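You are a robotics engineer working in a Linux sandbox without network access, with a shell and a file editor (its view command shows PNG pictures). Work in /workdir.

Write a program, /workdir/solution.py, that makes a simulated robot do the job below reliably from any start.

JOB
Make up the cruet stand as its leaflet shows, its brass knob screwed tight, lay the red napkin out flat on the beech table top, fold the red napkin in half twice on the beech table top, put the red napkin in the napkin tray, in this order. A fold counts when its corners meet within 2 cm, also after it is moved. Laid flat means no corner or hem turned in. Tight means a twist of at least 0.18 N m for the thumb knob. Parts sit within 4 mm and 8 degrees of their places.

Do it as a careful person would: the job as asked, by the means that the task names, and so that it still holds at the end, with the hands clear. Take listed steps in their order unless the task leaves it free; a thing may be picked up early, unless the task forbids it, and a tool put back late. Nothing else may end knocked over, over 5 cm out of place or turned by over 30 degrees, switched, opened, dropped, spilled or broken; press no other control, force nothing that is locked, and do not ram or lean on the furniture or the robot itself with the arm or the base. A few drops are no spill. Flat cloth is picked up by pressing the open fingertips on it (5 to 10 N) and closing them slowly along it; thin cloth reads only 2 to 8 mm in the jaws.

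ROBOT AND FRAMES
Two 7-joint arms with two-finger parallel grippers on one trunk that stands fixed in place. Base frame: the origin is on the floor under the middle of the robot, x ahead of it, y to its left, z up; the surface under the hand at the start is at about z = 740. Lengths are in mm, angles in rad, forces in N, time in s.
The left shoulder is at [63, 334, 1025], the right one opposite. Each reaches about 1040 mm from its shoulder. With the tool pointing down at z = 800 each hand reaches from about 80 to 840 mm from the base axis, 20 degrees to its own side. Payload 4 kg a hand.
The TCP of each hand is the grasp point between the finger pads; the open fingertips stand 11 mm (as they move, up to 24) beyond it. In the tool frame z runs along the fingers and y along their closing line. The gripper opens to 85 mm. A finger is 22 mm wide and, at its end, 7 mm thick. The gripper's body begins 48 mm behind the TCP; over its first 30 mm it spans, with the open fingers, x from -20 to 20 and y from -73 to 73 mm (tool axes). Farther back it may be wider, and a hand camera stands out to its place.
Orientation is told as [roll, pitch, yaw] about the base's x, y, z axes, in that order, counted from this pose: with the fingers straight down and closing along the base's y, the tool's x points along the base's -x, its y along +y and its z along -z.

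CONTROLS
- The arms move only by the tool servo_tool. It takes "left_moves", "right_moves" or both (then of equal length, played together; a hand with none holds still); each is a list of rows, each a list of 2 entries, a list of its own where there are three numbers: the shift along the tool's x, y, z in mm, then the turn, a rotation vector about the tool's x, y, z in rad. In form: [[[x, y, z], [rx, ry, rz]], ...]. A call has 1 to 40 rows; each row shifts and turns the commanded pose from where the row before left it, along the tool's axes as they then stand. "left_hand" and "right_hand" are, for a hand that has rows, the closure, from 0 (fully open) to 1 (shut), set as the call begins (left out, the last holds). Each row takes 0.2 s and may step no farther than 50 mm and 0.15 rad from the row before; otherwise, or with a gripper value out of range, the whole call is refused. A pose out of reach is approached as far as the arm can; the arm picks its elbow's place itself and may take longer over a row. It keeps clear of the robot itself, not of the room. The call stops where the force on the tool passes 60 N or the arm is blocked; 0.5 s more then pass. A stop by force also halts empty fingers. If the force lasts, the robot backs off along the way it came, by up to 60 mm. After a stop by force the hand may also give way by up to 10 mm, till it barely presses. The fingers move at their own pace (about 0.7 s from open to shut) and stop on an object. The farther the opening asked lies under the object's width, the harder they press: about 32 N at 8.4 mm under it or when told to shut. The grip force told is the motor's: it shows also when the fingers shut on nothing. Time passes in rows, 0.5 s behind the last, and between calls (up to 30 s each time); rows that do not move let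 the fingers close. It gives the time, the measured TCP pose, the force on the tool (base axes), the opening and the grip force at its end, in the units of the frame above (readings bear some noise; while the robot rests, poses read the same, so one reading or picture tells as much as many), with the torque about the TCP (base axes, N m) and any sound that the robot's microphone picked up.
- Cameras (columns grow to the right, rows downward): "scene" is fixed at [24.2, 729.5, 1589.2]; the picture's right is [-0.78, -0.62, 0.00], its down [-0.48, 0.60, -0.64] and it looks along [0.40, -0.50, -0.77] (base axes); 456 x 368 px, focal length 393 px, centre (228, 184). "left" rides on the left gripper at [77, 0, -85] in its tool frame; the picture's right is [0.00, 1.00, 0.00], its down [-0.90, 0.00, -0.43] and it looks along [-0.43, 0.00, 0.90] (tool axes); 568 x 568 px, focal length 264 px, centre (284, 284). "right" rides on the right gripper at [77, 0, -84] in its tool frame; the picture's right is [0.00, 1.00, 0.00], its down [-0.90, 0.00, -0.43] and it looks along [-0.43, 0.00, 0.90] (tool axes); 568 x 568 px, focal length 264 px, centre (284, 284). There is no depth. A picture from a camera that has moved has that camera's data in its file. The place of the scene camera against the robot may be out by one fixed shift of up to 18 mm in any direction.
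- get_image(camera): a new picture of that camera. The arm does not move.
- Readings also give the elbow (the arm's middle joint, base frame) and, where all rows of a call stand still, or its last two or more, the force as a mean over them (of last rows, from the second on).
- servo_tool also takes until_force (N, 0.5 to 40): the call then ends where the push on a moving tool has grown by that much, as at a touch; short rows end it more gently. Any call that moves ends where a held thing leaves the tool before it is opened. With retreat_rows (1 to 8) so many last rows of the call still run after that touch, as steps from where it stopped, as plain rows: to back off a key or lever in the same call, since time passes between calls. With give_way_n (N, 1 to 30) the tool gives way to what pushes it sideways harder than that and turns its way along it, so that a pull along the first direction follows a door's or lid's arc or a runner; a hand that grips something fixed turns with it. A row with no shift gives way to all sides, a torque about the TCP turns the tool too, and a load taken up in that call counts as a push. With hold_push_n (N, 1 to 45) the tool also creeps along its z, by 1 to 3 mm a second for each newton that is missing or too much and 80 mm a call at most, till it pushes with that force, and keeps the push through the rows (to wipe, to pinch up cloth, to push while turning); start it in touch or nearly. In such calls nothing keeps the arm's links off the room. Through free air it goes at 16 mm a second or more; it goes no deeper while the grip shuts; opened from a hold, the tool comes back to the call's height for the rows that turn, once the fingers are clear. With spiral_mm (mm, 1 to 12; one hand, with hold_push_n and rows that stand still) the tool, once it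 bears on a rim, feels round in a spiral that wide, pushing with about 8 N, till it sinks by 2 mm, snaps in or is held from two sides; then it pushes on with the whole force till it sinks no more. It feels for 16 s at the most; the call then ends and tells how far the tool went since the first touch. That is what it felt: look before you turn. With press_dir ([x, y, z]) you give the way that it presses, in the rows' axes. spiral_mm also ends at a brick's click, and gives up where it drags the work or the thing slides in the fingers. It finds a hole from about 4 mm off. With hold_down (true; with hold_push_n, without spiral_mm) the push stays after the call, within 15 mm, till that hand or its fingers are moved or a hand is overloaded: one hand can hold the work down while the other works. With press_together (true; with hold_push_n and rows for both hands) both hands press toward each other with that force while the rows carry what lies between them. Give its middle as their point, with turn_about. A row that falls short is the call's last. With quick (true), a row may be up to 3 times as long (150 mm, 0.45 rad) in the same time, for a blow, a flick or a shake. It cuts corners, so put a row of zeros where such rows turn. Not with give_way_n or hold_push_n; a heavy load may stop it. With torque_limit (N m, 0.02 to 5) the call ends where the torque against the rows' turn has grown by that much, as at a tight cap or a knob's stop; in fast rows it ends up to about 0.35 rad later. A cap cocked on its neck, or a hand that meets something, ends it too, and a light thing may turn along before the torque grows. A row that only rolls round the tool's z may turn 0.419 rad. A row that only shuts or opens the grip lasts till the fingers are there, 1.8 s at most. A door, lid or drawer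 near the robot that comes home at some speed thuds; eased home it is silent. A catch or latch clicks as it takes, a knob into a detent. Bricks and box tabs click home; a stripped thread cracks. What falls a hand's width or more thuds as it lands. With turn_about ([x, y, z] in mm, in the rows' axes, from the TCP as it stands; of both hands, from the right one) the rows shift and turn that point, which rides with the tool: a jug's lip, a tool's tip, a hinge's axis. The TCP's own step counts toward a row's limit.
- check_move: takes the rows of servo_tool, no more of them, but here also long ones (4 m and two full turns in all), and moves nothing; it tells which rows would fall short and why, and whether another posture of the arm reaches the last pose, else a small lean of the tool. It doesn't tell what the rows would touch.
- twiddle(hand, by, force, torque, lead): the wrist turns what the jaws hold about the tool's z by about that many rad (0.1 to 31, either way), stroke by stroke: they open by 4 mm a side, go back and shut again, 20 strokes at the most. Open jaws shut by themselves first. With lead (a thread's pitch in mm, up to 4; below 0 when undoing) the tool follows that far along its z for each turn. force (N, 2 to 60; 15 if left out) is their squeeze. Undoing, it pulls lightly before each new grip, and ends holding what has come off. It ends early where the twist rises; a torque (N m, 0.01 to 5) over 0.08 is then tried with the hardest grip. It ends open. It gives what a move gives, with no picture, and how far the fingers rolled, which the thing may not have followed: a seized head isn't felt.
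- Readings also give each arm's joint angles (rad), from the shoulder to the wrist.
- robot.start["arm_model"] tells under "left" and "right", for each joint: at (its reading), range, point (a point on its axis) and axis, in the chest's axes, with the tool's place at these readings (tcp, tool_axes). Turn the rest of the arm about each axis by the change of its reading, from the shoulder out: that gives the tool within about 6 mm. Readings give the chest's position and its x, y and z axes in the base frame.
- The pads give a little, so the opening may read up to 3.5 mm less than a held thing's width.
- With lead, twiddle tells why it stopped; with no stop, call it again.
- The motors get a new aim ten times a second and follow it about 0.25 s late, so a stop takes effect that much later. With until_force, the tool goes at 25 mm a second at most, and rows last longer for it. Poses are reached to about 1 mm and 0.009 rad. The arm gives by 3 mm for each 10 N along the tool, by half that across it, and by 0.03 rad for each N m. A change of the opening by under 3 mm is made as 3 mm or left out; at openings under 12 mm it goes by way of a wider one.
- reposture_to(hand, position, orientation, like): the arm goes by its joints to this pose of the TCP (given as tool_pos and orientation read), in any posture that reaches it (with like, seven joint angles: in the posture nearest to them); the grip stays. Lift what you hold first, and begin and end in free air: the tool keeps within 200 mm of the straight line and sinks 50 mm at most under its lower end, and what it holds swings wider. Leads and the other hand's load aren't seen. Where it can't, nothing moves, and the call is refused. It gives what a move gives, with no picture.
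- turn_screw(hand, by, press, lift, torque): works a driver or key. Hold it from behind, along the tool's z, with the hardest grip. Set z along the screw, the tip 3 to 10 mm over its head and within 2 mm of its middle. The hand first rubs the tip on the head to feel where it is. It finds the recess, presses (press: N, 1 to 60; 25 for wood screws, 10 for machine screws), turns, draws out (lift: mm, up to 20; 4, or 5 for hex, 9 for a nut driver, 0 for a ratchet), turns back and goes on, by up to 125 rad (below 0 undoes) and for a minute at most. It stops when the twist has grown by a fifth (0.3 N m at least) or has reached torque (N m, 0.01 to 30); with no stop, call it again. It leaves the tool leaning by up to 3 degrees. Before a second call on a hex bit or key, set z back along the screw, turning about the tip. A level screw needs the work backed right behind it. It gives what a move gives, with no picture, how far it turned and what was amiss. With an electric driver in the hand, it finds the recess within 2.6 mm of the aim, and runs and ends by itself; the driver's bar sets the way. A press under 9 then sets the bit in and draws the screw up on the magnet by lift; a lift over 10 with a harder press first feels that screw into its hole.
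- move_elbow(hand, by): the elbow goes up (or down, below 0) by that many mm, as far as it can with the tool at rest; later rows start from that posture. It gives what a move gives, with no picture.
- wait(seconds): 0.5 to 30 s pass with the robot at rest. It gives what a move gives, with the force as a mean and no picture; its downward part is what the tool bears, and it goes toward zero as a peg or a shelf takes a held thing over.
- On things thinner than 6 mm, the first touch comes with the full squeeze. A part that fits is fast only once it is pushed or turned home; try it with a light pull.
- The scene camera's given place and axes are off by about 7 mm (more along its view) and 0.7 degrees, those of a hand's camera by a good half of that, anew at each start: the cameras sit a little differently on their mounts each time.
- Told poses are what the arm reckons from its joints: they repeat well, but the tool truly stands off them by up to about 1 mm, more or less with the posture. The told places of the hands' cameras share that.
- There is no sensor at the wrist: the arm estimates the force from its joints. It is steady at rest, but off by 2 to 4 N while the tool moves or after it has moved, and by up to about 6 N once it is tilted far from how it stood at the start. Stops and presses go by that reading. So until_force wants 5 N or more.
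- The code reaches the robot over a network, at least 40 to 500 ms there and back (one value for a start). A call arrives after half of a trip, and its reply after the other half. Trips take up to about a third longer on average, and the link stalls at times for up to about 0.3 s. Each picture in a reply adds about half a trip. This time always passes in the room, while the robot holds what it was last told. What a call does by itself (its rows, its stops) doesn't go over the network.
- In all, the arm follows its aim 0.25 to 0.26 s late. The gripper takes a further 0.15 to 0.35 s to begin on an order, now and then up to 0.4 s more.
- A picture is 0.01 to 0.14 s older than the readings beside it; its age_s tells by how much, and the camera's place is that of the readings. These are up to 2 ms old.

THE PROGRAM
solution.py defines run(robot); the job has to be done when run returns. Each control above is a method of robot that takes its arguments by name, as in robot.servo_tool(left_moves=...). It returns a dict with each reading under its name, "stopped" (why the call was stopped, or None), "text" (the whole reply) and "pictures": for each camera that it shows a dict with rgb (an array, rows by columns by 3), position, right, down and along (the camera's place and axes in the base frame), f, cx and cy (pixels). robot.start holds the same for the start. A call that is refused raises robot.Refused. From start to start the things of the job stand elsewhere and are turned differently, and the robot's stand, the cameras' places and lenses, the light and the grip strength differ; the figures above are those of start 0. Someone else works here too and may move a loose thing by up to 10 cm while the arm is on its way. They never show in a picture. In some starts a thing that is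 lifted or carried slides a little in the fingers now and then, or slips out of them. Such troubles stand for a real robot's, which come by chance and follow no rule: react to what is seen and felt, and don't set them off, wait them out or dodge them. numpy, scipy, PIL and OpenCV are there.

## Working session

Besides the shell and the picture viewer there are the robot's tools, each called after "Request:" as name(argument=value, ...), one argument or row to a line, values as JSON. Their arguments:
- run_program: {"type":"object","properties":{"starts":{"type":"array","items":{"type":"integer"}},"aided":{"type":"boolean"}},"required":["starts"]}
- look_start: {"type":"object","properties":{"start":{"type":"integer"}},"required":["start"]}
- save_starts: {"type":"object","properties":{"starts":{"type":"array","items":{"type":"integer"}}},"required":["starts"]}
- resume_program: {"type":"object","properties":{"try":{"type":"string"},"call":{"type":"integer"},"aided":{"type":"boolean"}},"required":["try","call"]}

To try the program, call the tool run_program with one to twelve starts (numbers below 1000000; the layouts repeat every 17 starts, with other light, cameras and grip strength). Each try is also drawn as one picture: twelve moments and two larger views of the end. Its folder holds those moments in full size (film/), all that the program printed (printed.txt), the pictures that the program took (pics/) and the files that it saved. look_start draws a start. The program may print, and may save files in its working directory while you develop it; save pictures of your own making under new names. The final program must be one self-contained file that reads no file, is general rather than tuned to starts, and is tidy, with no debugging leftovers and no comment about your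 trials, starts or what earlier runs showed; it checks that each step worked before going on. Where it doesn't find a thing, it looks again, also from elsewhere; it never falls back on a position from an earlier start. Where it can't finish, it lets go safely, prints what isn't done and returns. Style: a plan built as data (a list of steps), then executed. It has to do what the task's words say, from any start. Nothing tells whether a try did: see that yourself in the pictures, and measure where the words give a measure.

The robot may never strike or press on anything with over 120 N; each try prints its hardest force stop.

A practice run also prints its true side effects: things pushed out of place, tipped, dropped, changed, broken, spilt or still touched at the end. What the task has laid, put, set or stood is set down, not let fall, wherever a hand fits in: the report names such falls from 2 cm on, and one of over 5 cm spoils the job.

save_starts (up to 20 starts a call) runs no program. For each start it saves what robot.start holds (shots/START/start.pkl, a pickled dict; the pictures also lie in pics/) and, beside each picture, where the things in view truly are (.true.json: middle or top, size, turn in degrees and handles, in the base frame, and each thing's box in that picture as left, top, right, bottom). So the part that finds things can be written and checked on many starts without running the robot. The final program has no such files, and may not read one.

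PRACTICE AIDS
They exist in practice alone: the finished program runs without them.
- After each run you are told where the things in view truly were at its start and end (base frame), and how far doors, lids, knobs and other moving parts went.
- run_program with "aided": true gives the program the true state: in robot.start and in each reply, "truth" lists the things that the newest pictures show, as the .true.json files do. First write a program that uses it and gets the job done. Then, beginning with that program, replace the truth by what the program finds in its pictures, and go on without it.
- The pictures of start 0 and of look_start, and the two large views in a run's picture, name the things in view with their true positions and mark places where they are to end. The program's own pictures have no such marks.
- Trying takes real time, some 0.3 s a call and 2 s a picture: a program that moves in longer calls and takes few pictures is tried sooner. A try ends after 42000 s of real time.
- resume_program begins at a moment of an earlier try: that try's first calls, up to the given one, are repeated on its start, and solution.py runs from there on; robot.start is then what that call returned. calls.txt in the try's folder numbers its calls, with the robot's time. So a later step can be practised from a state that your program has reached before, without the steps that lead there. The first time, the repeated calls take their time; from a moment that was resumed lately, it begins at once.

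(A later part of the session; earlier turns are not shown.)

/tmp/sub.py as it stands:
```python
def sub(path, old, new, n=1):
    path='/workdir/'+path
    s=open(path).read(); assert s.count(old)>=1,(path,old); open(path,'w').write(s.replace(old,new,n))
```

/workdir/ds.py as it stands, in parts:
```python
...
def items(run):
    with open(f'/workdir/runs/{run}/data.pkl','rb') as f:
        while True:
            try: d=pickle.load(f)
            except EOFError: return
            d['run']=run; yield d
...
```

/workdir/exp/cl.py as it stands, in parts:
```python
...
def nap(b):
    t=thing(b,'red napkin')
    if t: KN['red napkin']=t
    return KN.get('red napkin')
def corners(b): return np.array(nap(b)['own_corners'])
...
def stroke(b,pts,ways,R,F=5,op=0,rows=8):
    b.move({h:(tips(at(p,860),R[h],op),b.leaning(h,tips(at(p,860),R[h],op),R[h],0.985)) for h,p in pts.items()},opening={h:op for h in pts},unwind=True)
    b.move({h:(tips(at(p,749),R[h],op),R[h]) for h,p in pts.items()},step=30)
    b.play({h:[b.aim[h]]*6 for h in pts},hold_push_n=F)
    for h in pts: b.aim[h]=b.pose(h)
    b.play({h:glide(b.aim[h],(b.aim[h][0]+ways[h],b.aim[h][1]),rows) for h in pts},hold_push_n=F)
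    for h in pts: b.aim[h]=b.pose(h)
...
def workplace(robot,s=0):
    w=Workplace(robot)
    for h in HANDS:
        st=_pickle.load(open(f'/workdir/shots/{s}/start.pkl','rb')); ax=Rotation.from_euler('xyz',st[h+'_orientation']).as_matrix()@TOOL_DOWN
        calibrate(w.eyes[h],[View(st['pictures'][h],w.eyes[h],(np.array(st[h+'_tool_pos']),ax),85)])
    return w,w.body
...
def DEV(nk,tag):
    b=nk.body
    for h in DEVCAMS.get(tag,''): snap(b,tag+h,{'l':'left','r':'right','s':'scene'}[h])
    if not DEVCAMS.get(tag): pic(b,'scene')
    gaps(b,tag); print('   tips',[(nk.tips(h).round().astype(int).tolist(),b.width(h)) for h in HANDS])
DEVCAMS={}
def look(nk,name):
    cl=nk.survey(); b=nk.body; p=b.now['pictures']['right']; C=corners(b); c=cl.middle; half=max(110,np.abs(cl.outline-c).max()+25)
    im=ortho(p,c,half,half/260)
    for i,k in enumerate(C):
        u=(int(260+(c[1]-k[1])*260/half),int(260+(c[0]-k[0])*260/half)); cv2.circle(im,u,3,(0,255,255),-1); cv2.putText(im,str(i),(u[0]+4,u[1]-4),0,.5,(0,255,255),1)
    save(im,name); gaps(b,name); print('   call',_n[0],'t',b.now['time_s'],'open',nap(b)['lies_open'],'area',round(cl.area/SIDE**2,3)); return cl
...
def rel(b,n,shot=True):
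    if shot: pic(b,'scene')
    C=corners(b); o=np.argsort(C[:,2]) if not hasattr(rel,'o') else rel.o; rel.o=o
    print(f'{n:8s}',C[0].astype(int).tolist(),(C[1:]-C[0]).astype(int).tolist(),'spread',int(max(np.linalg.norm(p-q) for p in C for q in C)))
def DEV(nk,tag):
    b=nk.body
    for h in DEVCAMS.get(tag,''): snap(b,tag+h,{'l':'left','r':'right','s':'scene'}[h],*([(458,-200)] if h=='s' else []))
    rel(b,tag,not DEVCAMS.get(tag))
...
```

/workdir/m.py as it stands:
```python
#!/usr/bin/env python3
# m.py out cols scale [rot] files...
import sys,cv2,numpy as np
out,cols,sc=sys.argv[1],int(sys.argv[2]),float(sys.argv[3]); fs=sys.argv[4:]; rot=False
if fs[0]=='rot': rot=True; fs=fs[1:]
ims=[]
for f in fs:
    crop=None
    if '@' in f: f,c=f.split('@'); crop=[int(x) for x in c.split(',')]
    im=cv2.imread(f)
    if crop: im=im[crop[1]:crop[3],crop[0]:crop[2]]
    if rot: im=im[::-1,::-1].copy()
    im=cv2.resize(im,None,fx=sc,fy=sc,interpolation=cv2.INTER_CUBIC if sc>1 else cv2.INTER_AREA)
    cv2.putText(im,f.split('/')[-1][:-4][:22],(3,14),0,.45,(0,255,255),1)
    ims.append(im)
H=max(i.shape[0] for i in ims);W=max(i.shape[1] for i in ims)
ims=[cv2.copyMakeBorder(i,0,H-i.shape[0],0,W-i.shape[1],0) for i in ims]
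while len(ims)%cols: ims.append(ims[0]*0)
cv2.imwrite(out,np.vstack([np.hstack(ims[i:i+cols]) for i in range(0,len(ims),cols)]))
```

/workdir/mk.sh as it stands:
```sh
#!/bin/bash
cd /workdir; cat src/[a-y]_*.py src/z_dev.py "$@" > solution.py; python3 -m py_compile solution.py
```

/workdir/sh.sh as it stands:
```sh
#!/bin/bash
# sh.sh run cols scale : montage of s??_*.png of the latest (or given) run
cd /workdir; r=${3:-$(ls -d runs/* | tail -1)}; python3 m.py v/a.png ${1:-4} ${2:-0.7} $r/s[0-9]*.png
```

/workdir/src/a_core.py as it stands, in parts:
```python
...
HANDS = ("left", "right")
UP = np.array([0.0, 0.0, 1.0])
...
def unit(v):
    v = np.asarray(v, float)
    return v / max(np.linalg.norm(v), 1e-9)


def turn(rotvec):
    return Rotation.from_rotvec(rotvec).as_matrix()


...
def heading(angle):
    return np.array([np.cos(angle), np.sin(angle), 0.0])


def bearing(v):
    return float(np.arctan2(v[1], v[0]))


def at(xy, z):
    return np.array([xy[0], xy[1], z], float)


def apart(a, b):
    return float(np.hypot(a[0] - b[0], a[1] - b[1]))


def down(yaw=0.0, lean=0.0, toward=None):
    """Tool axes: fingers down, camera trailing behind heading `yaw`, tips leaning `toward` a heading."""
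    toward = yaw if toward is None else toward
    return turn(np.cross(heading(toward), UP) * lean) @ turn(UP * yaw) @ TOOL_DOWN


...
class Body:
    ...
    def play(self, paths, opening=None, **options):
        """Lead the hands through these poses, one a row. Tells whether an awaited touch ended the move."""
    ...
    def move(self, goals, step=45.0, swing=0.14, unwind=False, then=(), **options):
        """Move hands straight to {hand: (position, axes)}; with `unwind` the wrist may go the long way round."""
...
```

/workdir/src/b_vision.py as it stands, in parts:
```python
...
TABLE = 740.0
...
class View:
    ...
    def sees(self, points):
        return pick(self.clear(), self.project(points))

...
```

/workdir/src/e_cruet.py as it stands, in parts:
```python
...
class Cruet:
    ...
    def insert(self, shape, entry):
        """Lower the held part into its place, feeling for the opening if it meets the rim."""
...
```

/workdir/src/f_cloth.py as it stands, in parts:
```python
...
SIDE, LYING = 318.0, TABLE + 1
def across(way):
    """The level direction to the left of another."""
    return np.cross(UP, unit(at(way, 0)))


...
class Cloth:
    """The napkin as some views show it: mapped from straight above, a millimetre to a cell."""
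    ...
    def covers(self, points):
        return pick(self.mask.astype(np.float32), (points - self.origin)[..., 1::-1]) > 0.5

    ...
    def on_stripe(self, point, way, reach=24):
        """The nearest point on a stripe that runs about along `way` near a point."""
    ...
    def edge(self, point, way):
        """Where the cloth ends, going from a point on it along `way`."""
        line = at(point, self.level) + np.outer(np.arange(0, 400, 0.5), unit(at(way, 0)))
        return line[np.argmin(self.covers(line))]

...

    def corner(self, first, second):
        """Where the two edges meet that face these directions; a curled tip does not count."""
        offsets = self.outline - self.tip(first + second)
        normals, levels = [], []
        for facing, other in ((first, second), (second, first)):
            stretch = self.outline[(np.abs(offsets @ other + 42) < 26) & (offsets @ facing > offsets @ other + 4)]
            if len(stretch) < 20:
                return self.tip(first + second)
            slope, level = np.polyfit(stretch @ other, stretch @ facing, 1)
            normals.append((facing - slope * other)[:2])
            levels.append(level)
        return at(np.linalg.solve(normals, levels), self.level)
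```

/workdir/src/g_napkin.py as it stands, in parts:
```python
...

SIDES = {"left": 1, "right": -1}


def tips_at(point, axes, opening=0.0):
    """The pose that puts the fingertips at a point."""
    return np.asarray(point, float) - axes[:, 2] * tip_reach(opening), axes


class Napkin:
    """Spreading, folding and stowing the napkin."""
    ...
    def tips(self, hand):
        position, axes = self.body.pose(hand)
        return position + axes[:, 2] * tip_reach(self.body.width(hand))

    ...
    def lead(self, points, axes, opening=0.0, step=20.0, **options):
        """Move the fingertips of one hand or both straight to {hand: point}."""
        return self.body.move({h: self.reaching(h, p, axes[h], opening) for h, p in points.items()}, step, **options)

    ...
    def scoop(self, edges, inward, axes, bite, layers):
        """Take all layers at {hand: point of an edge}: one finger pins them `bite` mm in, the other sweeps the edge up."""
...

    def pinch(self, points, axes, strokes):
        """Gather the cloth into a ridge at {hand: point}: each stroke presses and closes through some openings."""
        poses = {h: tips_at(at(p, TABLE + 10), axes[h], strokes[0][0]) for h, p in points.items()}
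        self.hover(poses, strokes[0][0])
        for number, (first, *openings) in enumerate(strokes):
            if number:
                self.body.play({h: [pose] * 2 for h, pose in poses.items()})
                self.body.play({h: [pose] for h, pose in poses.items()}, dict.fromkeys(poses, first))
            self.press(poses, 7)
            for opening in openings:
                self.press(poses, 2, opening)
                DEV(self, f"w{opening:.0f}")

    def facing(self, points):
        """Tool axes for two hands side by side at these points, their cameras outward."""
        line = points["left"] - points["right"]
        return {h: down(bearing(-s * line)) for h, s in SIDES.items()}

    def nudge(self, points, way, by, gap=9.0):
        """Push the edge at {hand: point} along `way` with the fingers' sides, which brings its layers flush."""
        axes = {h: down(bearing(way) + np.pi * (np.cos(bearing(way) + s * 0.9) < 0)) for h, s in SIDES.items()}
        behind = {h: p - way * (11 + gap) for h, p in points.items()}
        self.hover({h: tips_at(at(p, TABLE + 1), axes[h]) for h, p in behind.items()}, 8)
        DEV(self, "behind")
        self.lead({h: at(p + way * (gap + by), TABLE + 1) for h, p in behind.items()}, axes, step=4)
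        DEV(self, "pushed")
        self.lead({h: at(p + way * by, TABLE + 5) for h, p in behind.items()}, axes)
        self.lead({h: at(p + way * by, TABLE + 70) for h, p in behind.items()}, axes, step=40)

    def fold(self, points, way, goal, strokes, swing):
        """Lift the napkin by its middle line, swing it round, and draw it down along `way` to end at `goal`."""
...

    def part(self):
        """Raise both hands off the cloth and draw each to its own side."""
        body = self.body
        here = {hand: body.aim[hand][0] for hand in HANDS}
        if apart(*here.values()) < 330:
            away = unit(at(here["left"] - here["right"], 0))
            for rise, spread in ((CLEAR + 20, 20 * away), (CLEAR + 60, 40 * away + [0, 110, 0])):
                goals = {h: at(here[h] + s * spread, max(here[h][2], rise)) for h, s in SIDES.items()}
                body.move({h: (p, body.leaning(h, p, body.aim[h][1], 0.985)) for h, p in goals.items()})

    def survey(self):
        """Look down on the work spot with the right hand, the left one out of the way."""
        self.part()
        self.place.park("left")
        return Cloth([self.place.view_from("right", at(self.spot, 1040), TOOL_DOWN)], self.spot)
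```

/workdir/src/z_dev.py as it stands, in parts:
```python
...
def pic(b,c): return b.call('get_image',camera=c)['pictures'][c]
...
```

View /workdir/v/a.png

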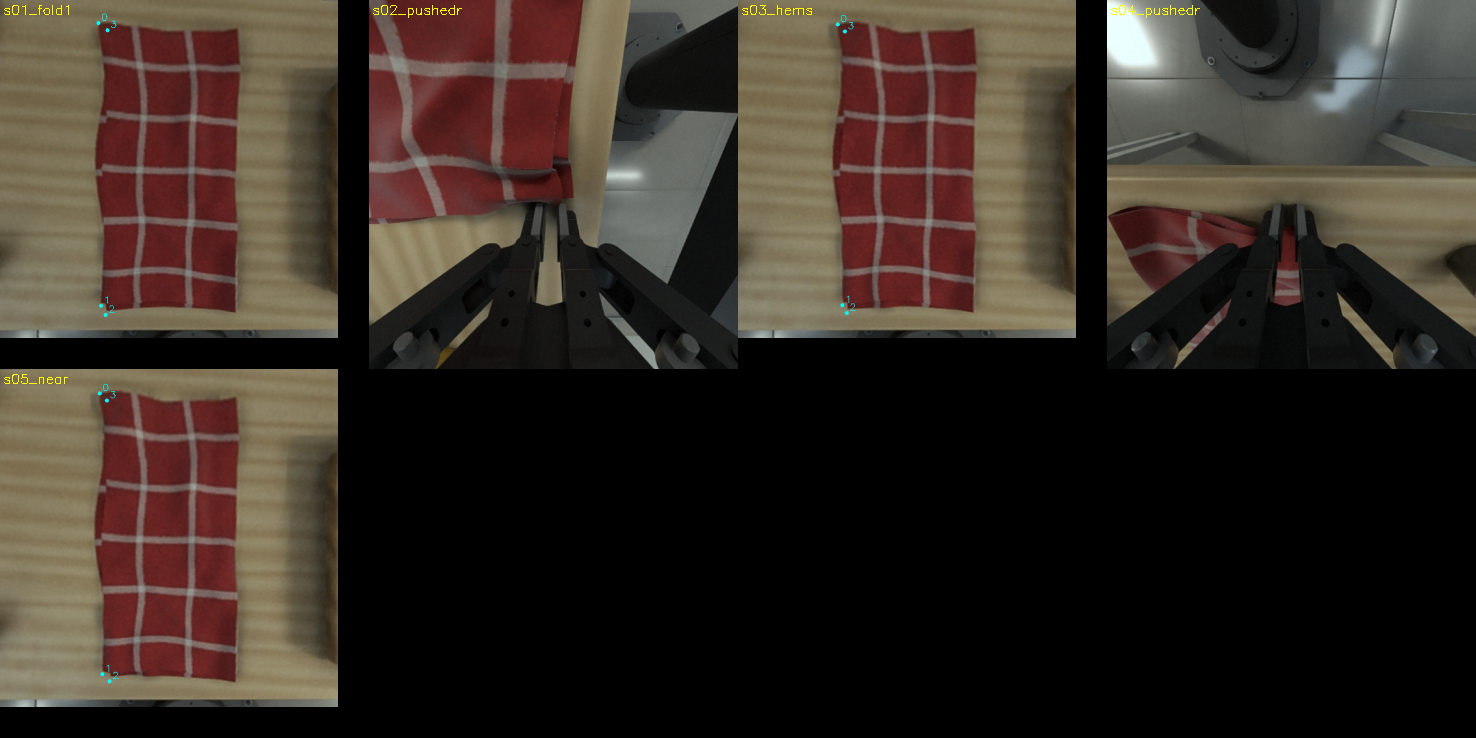

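```bash
cd /workdir
python3 - <<'E'
s=open('src/g_napkin.py').read()
a=s.index('    def nudge(self'); b=s.index('    def part(self')
s=s[:a]+'''    def fold(self, points, way, goal, strokes, lean):
        """Lift the napkin by its middle line and draw it down along `way`, so that the fold ends at `goal`."""
        axes = self.facing(points)
        self.pinch(points, axes, strokes)
        start = {hand: self.tips(hand) for hand in HANDS}
        middle = (start["left"] + start["right"]) / 2
        hang = TABLE + SIDE / 2 - sum(stroke[0] - stroke[-1] for stroke in strokes) / 2

        def carry(point, height, tilt=0.0, step=20):
            leaned = {h: turn(across(way) * tilt) @ axes[h] for h in HANDS}
            self.lead({h: at(point + p - middle, height) for h, p in start.items()}, leaned, step=step)

        carry(middle, TABLE + 60)
        DEV(self, "raised")
        carry(middle, hang + 25)
        DEV(self, "up")
        for back, height, tilt in ((200, hang + 25, 0), (190, hang + 8, 0), (110, hang - 18, 0), (20, TABLE + 26, 0), (10, TABLE + 14, 0), (0, TABLE + 12, lean)):
            carry(goal - back * way, height, tilt)
            DEV(self, f"b{back}")
        self.body.play({h: [self.body.aim[h]] for h in HANDS}, dict.fromkeys(HANDS, 24))
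        DEV(self, "opened")
        carry(goal + 45 * way, TABLE + 45, lean)
        carry(goal + 45 * way, TABLE + 100, 0, 40)

'''+s[b:]
open('src/g_napkin.py','w').write(s)
E
cat > exp/g10.py <<'E'
DEVCAMS.update(w24='r',w26='r',w0='r',up='r',b110='r',b10='r',b0='r',opened='r')
def run(robot):
    w,b=workplace(robot); nk=Napkin(w); X,Y=np.eye(3)[:2]; pic(b,'scene'); C=corners(b)
    nk.spot=at(nap(b)['centre'],741); cl=nk.survey()
    L=cl.edge(cl.on_stripe(cl.middle+50*Y,Y),Y); R=cl.edge(cl.on_stripe(cl.middle-50*Y,Y),-Y)
    pts={'left':cl.on_stripe(L-26*Y,Y),'right':cl.on_stripe(R+18*Y,Y)}; print(pts,C)
    nk.fold(pts,-X,at([470,cl.middle[1]],0),((40,32,24),(56,46,36,26,17,0)),0.55)
    nk.spot=np.array([530.,70,741]); cl=look(nk,'fold2'); rel(b,'end',False)
E
./mk.sh exp/cl.py exp/g10.py
```

```text
(no output)
```

Request:
resume_program(
  try="033_start0",
  call=182,
  aided=true,
)

```text
start 0: the program ran to its end; ended at 511 s after 55 calls; force stops 0; side effects: none; picture: runs/063_start0/film.png
truly, at the start (base frame, mm): cruet stand middle [625.0, 358.0, 803.0], turned -108.0 degrees; handle post middle [487.0, 543.0, 796.0], turned -90.0 degrees; salt shaker middle [344.0, 370.0, 778.0], turned -42.0 degrees; pepper shaker middle [376.0, 288.0, 778.0], turned 62.0 degrees; sesame oil cruet middle [481.0, 378.0, 784.0], turned -110.0 degrees; rice vinegar cruet middle [376.0, 443.0, 784.0], turned -11.0 degrees; thumb knob middle [441.0, 585.0, 751.0], turned -153.0 degrees; red napkin middle [765.0, -213.0, 770.0], its own corners [[749.0, -84.0, 759.0], [663.0, -251.0, 756.0], [801.0, -341.0, 757.0], [862.0, -172.0, 757.0]], 32% lying open; beech table top top [648.0, 100.0, 740.0], turned -90.0 degrees; napkin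 tray top [458.0, -220.0, 745.0], turned -90.0 degrees; napkin tray middle [458.0, -220.0, 754.0], turned -90.0 degrees; peg board middle [457.0, 543.0, 755.0], turned -90.0 degrees; leaflet middle [848.0, 332.0, 873.0], turned -89.0 degrees
truly, at the end (base frame, mm): cruet stand middle [625.0, 358.0, 803.0], turned -108.0 degrees; handle post middle [487.0, 543.0, 796.0], turned -90.0 degrees; salt shaker middle [344.0, 370.0, 778.0], turned -42.0 degrees; pepper shaker middle [376.0, 288.0, 778.0], turned 62.0 degrees; sesame oil cruet middle [481.0, 378.0, 784.0], turned -110.0 degrees; rice vinegar cruet middle [376.0, 443.0, 784.0], turned -11.0 degrees; thumb knob middle [441.0, 585.0, 751.0], turned -153.0 degrees; red napkin middle [523.0, 76.0, 743.0], its own corners [[598.0, 168.0, 741.0], [593.0, 148.0, 741.0], [613.0, 130.0, 741.0], [613.0, 141.0, 741.0]], 28% lying open; beech table top top [648.0, 100.0, 740.0], turned -90.0 degrees; napkin tray top [458.0, -220.0, 745.0], turned -90.0 degrees; peg board middle [457.0, 543.0, 755.0], turned -90.0 degrees; napkin tray middle [458.0, -220.0, 754.0], turned -90.0 degrees
{'left': array([483.29919212, 131.80557766, 741.        ]), 'right': array([479.79919212,  19.30557766, 741.        ])} [[648. 155. 741.]
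 [331. 152. 749.]
 [321. 147. 741.]
 [640. 145. 741.]]
w32      [[642, 158, 741], [337, 156, 749], [327, 151, 741], [635, 147, 741]]
w24      [[639, 157, 741], [338, 156, 749], [327, 151, 741], [634, 144, 741]]
w46      [[637, 160, 741], [343, 158, 749], [331, 153, 741], [635, 145, 741]]
w36      [[630, 159, 741], [344, 155, 749], [333, 149, 741], [629, 145, 741]]
w26      [[627, 158, 741], [350, 155, 749], [338, 150, 741], [625, 144, 741]]
w17      [[620, 160, 741], [354, 156, 749], [342, 150, 741], [620, 145, 741]]
w0       [[612, 165, 741], [359, 154, 749], [344, 145, 741], [621, 145, 741]]
raised   [[582, 171, 741], [382, 152, 748], [366, 141, 741], [595, 149, 741]]
up       [475, 170, 763] [[-5, -16, 2], [-4, -28, -20], [4, -23, -18]] spread 34
b200     [676, 170, 763] [[-13, -17, 2], [-10, -28, -20], [9, -23, -17]] spread 35
b190     [686, 170, 747] [[-22, -20, 1], [-11, -28, -6], [-6, -25, -6]] spread 30
b110     [642, 173, 741] [[-16, -21, 0], [12, -33, 0], [16, -25, 0]] spread 35
b20      [613, 166, 741] [[-12, -16, 0], [10, -34, 0], [14, -26, 0]] spread 35
b10      [609, 165, 741] [[-12, -17, 0], [9, -35, 0], [13, -27, 0]] spread 36
b0       [598, 168, 741] [[-5, -20, 0], [15, -38, 0], [15, -27, 0]] spread 40
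opened   [598, 168, 741] [[-5, -20, 0], [15, -38, 0], [15, -27, 0]] spread 40
fold2    [[598, 168, 741], [593, 148, 741], [613, 130, 741], [613, 141, 741]] gaps [20, 11, 30, 26, 40, 21]
   call 55 t 510.3 open 0.28 area 0.261
end      [598, 168, 741] [[-5, -20, 0], [15, -38, 0], [15, -27, 0]] spread 40
```

```bash
cd /workdir; ./sh.sh 5 0.6
```

```text
(no output)
```

View /workdir/v/a.png

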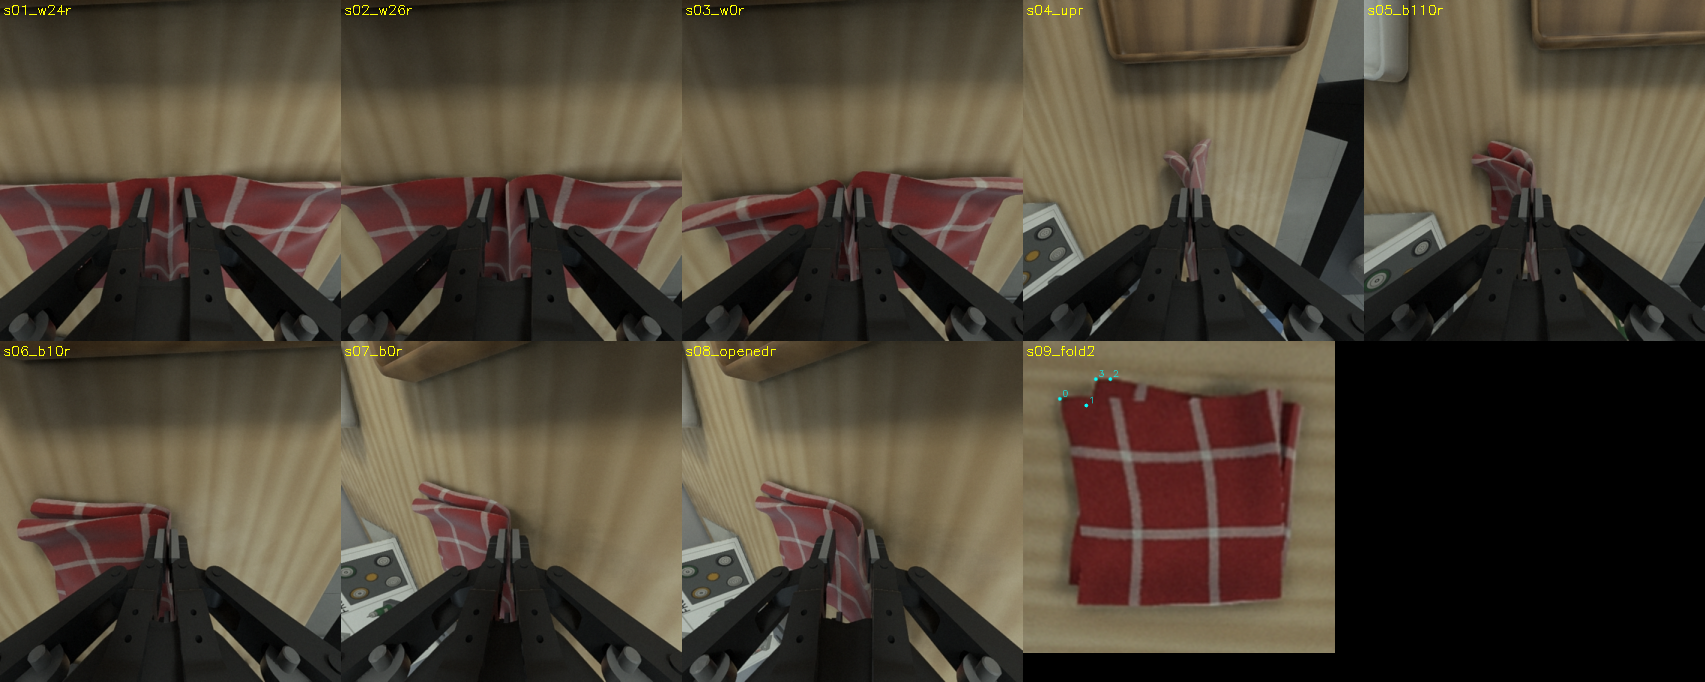

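```bash
cd /workdir
cp src/g_napkin.py exp/old_foldline.txt
python3 - <<'E'
import sys; sys.path.insert(0,'/tmp')
from sub import sub
s=open('src/f_cloth.py').read()
a=s.index('    def corner(self')
s=s[:a]+'''    def corner(self, first, second):
        """Where the two edges meet that face these directions; a curled tip does not count."""
        tip, normals, levels = self.tip(first + second), [], []
        for facing, other in ((first, second), (second, first)):
            lines = tip - np.arange(14, 62, 2)[:, None, None] * other - np.arange(-25, 25, 0.5)[:, None] * facing
            covered = self.covers(lines)
            rim = lines[np.arange(len(lines)), covered.argmax(1)]
            rim = rim[covered.any(1) & ~covered[:, 0] & (sum(view.sees(rim + 4 * facing) for view in self.views) > 0.9)]
            if len(rim) < 10:
                return tip
            slope, level = np.polyfit(rim @ other, rim @ facing, 1)
            normals.append((facing - slope * other)[:2])
            levels.append(level)
        return at(np.linalg.solve(normals, levels), self.level)
'''
open('src/f_cloth.py','w').write(s)
s=open('src/g_napkin.py').read()
a=s.index('    def pinch(self'); b=s.index('    def part(self')
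s=s[:a]+'''    def facing(self, line):
        """Tool axes for two hands side by side along a line from the right one to the left, cameras outward."""
        return {h: down(bearing(-s * line)) for h, s in SIDES.items()}

    def carry(self, middle, line, span, height, step=25.0):
        """Bring the fingertips of both hands onto a line; hands one behind the other lean to their own sides."""
        splay = 0.13 * abs(line[0]) * (span < 200)
        axes = {h: turn(np.array([-s * splay, 0, 0])) @ r for (h, s), r in zip(SIDES.items(), self.facing(line).values())}
        self.lead({h: at(middle + s * span / 2 * line, height) for h, s in SIDES.items()}, axes, step=step)

    def take_end(self, cloth, outward, layers):
        """Scoop up the end that faces `outward` by its corners."""
        side = across(outward) * np.sign(across(outward).sum())
        corners = {h: cloth.corner(outward, s * side) for h, s in SIDES.items()}
        line = unit(corners["left"] - corners["right"])
        outward = across(line) * np.sign(across(line) @ outward)
        grips = {h: cloth.edge(corners[h] - s * INSET * line - 25 * outward, outward) for h, s in SIDES.items()}
        self.scoop(grips, -outward, self.facing(line), BITE, layers)
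        return line, -outward

    def fold(self, cloth, outward, layers, goal, way):
        """Hang the napkin by one end, lay its free half along `way` from `goal`, and bring the held end back over it."""
        line, inward = self.take_end(cloth, outward, layers)
        DEV(self, "scooped")
        start = [self.tips(hand) for hand in HANDS]
        middle, span, free = np.mean(start, 0), apart(*start), SIDE - BITE
        self.carry(middle + 15 * inward, line, span, TABLE + 40)
        self.carry(middle + 130 * inward, line, span, TABLE + free + 15, 30)
        DEV(self, "up")
        line = across(way) * np.sign(across(way) @ line)
        for along, height in ((-45, free + 15), (50, free - 14), (215, 92), (160, 100), (105, 56)):
            self.carry(goal + along * way, line, span, TABLE + height)
            DEV(self, f"a{along}")
        level = TABLE + 2 * layers
        ends = {h: Cloth([self.place.look(h)], goal + s * span / 2 * line, 130, level).corner(-way, s * line)
                for h, s in SIDES.items()}
        print("ends", ends)
        line = unit(ends["left"] - ends["right"])
        way = across(line) * np.sign(across(line) @ way)
        middle = (ends["left"] + ends["right"]) / 2 + LANDING * way
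        self.carry(middle + 12 * way, line, span, level + 22)
        self.carry(middle, line, span, level + 9, 10)
        DEV(self, "down")
        self.body.move({h: tips_at(self.tips(h) - 22 * way, self.body.aim[h][1], 60) for h in HANDS}, 6,
                       opening=dict.fromkeys(HANDS, 60))
        DEV(self, "opened")
        self.body.move({h: (self.body.aim[h][0] + 60 * UP, None) for h in HANDS})

'''+s[b:]
s=s.replace('SIDES = {"left": 1, "right": -1}\n','SIDES = {"left": 1, "right": -1}\nINSET, BITE, LANDING = 21.0, 46.0, 45.0\n')
open('src/g_napkin.py','w').write(s)
E
cat > exp/g11.py <<'E'
DEVCAMS.update(a105='r',opened='r')
def run(robot):
    w,b=workplace(robot); nk=Napkin(w); X,Y=np.eye(3)[:2]
    nk.spot=np.array([480.,110,741]); cl=nk.survey()
    way=heading(0.25)
    nk.fold(cl,-X,1,np.array([400.,60,741]),way)
    nk.spot=np.array([480.,80,741]); cl=look(nk,'fold1')
    nk.fold(cl,across(way),2,np.array([460.,170,741]),-Y)
    nk.spot=np.array([460.,90,741]); cl=look(nk,'fold2'); rel(b,'end',False)
E
./mk.sh exp/cl.py exp/g11.py
```

```text
(no output)
```

Request:
resume_program(
  try="060_start0",
  call=173,
  aided=true,
)

```text
start 0: the program crashed; ended at 447 s after 19 calls; force stops 0; side effects: tt napkin is still touched; picture: runs/064_start0/film.png
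truly, at the start (base frame, mm): cruet stand middle [625.0, 358.0, 803.0], turned -108.0 degrees; handle post middle [487.0, 543.0, 796.0], turned -90.0 degrees; salt shaker middle [344.0, 370.0, 778.0], turned -42.0 degrees; pepper shaker middle [376.0, 288.0, 778.0], turned 62.0 degrees; sesame oil cruet middle [481.0, 378.0, 784.0], turned -110.0 degrees; rice vinegar cruet middle [376.0, 443.0, 784.0], turned -11.0 degrees; thumb knob middle [441.0, 585.0, 751.0], turned -153.0 degrees; red napkin middle [765.0, -213.0, 770.0], its own corners [[749.0, -84.0, 759.0], [663.0, -251.0, 756.0], [801.0, -341.0, 757.0], [862.0, -172.0, 757.0]], 32% lying open; beech table top top [648.0, 100.0, 740.0], turned -90.0 degrees; napkin tray top [458.0, -220.0, 745.0], turned -90.0 degrees; napkin tray middle [458.0, -220.0, 754.0], turned -90.0 degrees; peg board middle [457.0, 543.0, 755.0], turned -90.0 degrees; leaflet middle [848.0, 332.0, 873.0], turned -89.0 degrees
truly, at the end (base frame, mm): cruet stand middle [625.0, 358.0, 803.0], turned -108.0 degrees; handle post middle [487.0, 543.0, 796.0], turned -90.0 degrees; salt shaker middle [344.0, 370.0, 778.0], turned -42.0 degrees; pepper shaker middle [335.0, 536.0, 778.0], turned 61.0 degrees; sesame oil cruet middle [481.0, 378.0, 784.0], turned -110.0 degrees; rice vinegar cruet middle [376.0, 443.0, 784.0], turned -11.0 degrees; thumb knob middle [441.0, 585.0, 751.0], turned -153.0 degrees; red napkin middle [499.0, 119.0, 817.0], its own corners [[619.0, 279.0, 741.0], [458.0, 259.0, 932.0], [450.0, -36.0, 921.0], [606.0, -31.0, 741.0]], 51% lying open; beech table top top [648.0, 100.0, 740.0], turned -90.0 degrees; napkin tray middle [458.0, -220.0, 754.0], turned -90.0 degrees; peg board middle [457.0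, 543.0, 755.0], turned -90.0 degrees; leaflet middle [848.0, 332.0, 873.0], turned -89.0 degrees; linen basket middle [764.0, -214.0, 758.0], turned -111.0 degrees
scooped  [[643, 271, 741], [373, 258, 747], [371, -34, 748], [639, -45, 741]]
   tips [([374, 241, 741], 2.0), ([372, -15, 745], 2.6)]
Traceback (most recent call last):
  File "solution.py", line 1844, in run
    nk.fold(cl,-X,1,np.array([400.,60,741]),way)
    ~~~~~~~^^^^^^^^^^^^^^^^^^^^^^^^^^^^^^^^^^^^^
  File "solution.py", line 1575, in fold
    self.carry(middle + 130 * inward, line, span, TABLE + free + 15, 30)
    ~~~~~~~~~~^^^^^^^^^^^^^^^^^^^^^^^^^^^^^^^^^^^^^^^^^^^^^^^^^^^^^^^^^^
  File "solution.py", line 1556, in carry
    self.lead({h: at(middle + s * span / 2 * line, height) for h, s in SIDES.items()}, axes, step=step)
    ~~~~~~~~~^^^^^^^^^^^^^^^^^^^^^^^^^^^^^^^^^^^^^^^^^^^^^^^^^^^^^^^^^^^^^^^^^^^^^^^^^^^^^^^^^^^^^^^^^^
  File "solution.py", line 1515, in lead
    return self.body.move({h: self.reaching(h, p, axes[h], opening) for h, p in points.items()}, step, **options)
           ~~~~~~~~~~~~~~^^^^^^^^^^^^^^^^^^^^^^^^^^^^^^^^^^^^^^^^^^^^^^^^^^^^^^^^^^^^^^^^^^^^^^^^^^^^^^^^^^^^^^^^
  File "solution.py", line 232, in move
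    return self.play({h: glide(self.aim[h], g, count, spins[h]) for h, g in goals.items()}, **options)
           ~~~~~~~~~^^^^^^^^^^^^^^^^^^^^^^^^^^^^^^^^^^^^^^^^^^^^^^^^^^^^^^^^^^^^^^^^^^^^^^^^^^^^^^^^^^
  File "solution.py", line 1738, in _play2
    try: return _play(self,*a,**k)
                ~~~~~^^^^^^^^^^^^^
  File "solution.py", line 190, in play
    raise OutOfReach(f"the {hand} hand cannot reach {np.round(aim_p)}")
<run_path>.OutOfReach: the right hand cannot reach [ 503.  -15. 1051.]
```

```bash
cd /workdir; ./sh.sh 3 0.65; head -20 $(ls -d runs/* | tail -1)/printed.txt
```

```text
scooped  [[643, 271, 741], [373, 258, 747], [371, -34, 748], [639, -45, 741]]
   tips [([374, 241, 741], 2.0), ([372, -15, 745], 2.6)]
Traceback (most recent call last):
  File "solution.py", line 1844, in run
    nk.fold(cl,-X,1,np.array([400.,60,741]),way)
    ~~~~~~~^^^^^^^^^^^^^^^^^^^^^^^^^^^^^^^^^^^^^
  File "solution.py", line 1575, in fold
    self.carry(middle + 130 * inward, line, span, TABLE + free + 15, 30)
    ~~~~~~~~~~^^^^^^^^^^^^^^^^^^^^^^^^^^^^^^^^^^^^^^^^^^^^^^^^^^^^^^^^^^
  File "solution.py", line 1556, in carry
    self.lead({h: at(middle + s * span / 2 * line, height) for h, s in SIDES.items()}, axes, step=step)
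    ~~~~~~~~~^^^^^^^^^^^^^^^^^^^^^^^^^^^^^^^^^^^^^^^^^^^^^^^^^^^^^^^^^^^^^^^^^^^^^^^^^^^^^^^^^^^^^^^^^^
  File "solution.py", line 1515, in lead
    return self.body.move({h: self.reaching(h, p, axes[h], opening) for h, p in points.items()}, step, **options)
           ~~~~~~~~~~~~~~^^^^^^^^^^^^^^^^^^^^^^^^^^^^^^^^^^^^^^^^^^^^^^^^^^^^^^^^^^^^^^^^^^^^^^^^^^^^^^^^^^^^^^^^
  File "solution.py", line 232, in move[ WARN:0@0.008] global loadsave.cpp:275 findDecoder imread_('runs/064_start0/s[0-9]*.png'): can't open/read file: check file path/integrity
Traceback (most recent call last):
  File "/workdir/m.py", line 13, in <module>
    im=cv2.resize(im,None,fx=sc,fy=sc,interpolation=cv2.INTER_CUBIC if sc>1 else cv2.INTER_AREA)
cv2.error: OpenCV(4.12.0) /io/opencv/modules/imgproc/src/resize.cpp:4208: error: (-215:Assertion failed) !ssize.empty() in function 'resize'
```

View /workdir/v/a.png

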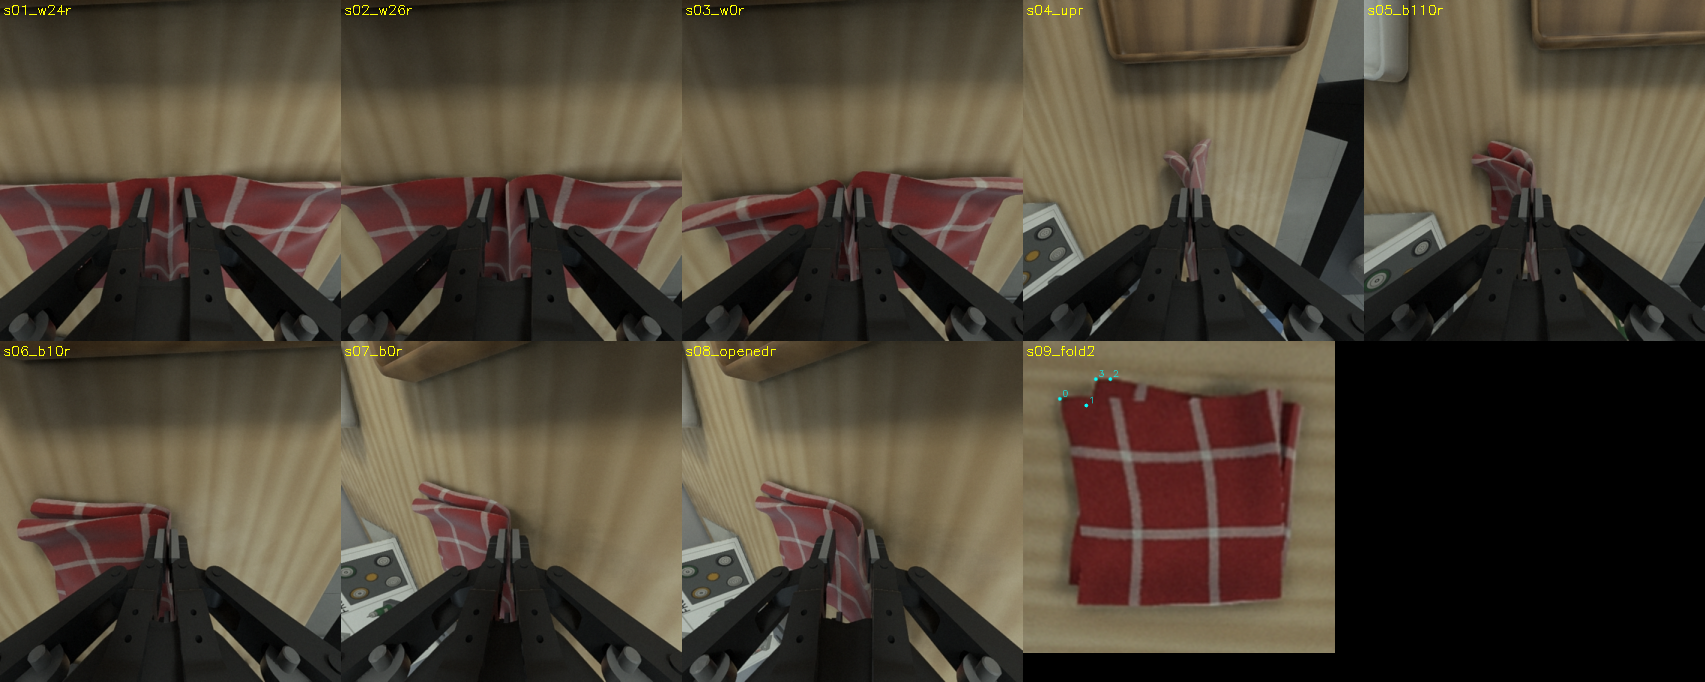

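```bash
cd /workdir && ls && wc -l src/*.py && tail -15 runs/064_start0/log.txt | cut -c1-260
```

```text
__pycache__
cal016.pkl
cr.sh
ds.py
exp
lib0.py
lib1.py
m.py
mk.sh
mont.py
pics
pv.py
runs
sh.sh
shots
solution.py
src
start0
truth.py
v
  258 src/a_core.py
  219 src/b_vision.py
  378 src/c_things.py
   61 src/d_place.py
  493 src/e_cruet.py
   74 src/f_cloth.py
  127 src/g_napkin.py
   38 src/z_dev.py
 1648 total
#5   pic right [[643.0, 271.0, 741.0], [328.0, 265.0, 748.0], [323.0, -37.0, 741.0], [641.0, -44.0, 741.0]] 0.97
#6 420.1 servo R12 [345.9, -66.4, 903.2] [-0.03, 0.0, 1.57] q[1.9, 1.0, 1.3, 3.0] F[-1, -1, 0] w51.2 g0.1  [3s] 
#7 428.6 servo L34 [348.3, 292.1, 903.9] [0.03, 0.01, -1.57] q[2.2, 0.2, 0.7, -1.9] F[0, 1, 0] w50.8 g0.0  [5s] 
#8 429.9 servo L2 [346.7, 242.0, 833.8] [0.03, 0.01, -1.57] q[2.3, 0.4, 0.5, -2.3] F[0, 1, 1] w50.8 g0.0 R2 [344.7, -16.5, 833.4] [-0.03, 0.0, 1.57] q[1.9, 1.1, 1.2, 2.9] F[-1, -2, 0] w51.2 g0.1  [1s] 
#9 431.4 servo L3 [347.8, 242.4, 769.1] [0.02, 0.01, -1.57] q[2.3, 0.6, 0.3, -2.4] F[0, 0, 1] w50.8 g0.0 R3 [345.8, -16.9, 768.8] [-0.03, 0.0, 1.57] q[1.9, 1.2, 1.1, 2.8] F[-1, 0, 0] w51.2 g0.1  [2s] 
#10 432.4 servo L1 [348.2, 241.8, 769.1] [0.03, 0.0, -1.57] q[2.4, 0.6, 0.2, -2.4] F[0, 0, 0] w50.8 g0.1  [1s] 
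#11 434.5 servo L7 [348.1, 242.1, 761.6] [0.02, 0.0, -1.57] q[2.3, 0.6, 0.2, -2.5] F[0, 1, 6] w51.2 g0.8 R7 [346.2, -16.2, 761.4] [-0.02, 0.0, 1.58] q[1.9, 1.3, 1.1, 2.8] F[-1, -3, 8] w52.1 g1.1  [4s] 
#12 436.2 servo L2 [349.8, 241.5, 762.7] [0.02, 0.0, -1.58] q[2.3, 0.6, 0.2, -2.4] F[-4, 1, 10] w43.9 g2.8 R2 [346.0, -15.8, 762.6] [-0.03, 0.0, 1.57] q[1.9, 1.3, 1.1, 2.8] F[-6, -2, 10] w43.9 g4.1  [4s] 
#13 437.9 servo L2 [355.9, 241.0, 763.8] [0.04, -0.0, -1.57] q[2.3, 0.6, 0.2, -2.4] F[-5, 1, 11] w34.6 g2.8 R2 [353.5, -15.3, 763.8] [-0.04, -0.0, 1.57] q[1.9, 1.3, 1.1, 2.8] F[-4, 0, 9] w34.6 g2.6  [5s] 
#14 439.5 servo L2 [360.3, 241.1, 764.6] [0.05, 0.0, -1.57] q[2.3, 0.6, 0.2, -2.4] F[-3, 0, 7] w25.7 g1.4 R2 [356.1, -16.1, 764.5] [-0.04, 0.0, 1.57] q[1.9, 1.3, 1.1, 2.8] F[-5, 1, 9] w25.7 g3.0  [5s] 
#15 441.2 servo L2 [363.9, 240.7, 765.1] [0.06, 0.0, -1.57] q[2.3, 0.6, 0.2, -2.4] F[-2, 0, 6] w17.2 g0.9 R2 [361.7, -16.4, 764.9] [-0.06, 0.0, 1.57] q[1.9, 1.3, 1.1, 2.8] F[-4, 0, 7] w15.8 g1.3  [5s] 
#16 443.1 servo L3 [372.4, 241.4, 764.9] [0.07, 0.0, -1.58] q[2.3, 0.6, 0.2, -2.4] F[0, 0, 6] w2.0 g5.3 R3 [370.4, -14.7, 768.4] [-0.08, -0.0, 1.57] q[1.9, 1.3, 1.1, 2.8] F[0, 1, 10] w2.6 g31.6  [6s] 
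#17   pic scene [[643.0, 271.0, 741.0], [373.0, 258.0, 747.0], [371.0, -34.0, 748.0], [639.0, -45.0, 741.0]] 0.89
#18 444.6 servo L2 [389.1, 242.0, 802.8] [-0.0, 0.0, -1.56] q[2.2, 0.4, 0.5, -2.3] F[1, 0, 0] w2.0 g5.3 R2 [387.8, -17.0, 797.8] [0.01, 0.01, 1.56] q[1.8, 1.1, 1.2, 3.0] F[-2, -1, -1] w2.0 g31.7  [5s] 
#19 446.7 servo L10 [458.3, 242.9, 950.2] [-0.0, 0.0, -1.56] q[1.8, 0.2, 1.1, -2.0] F[0, 0, 0] w2.0 g5.3 R10 [450.7, -15.7, 940.9] [0.0, 0.0, 1.56] q[1.4, 1.4, 2.1, 3.1] F[0, 0, 1] w2.0 g31.5  [7s] {'right hand out of reach, approached as far as the arm can': 
```

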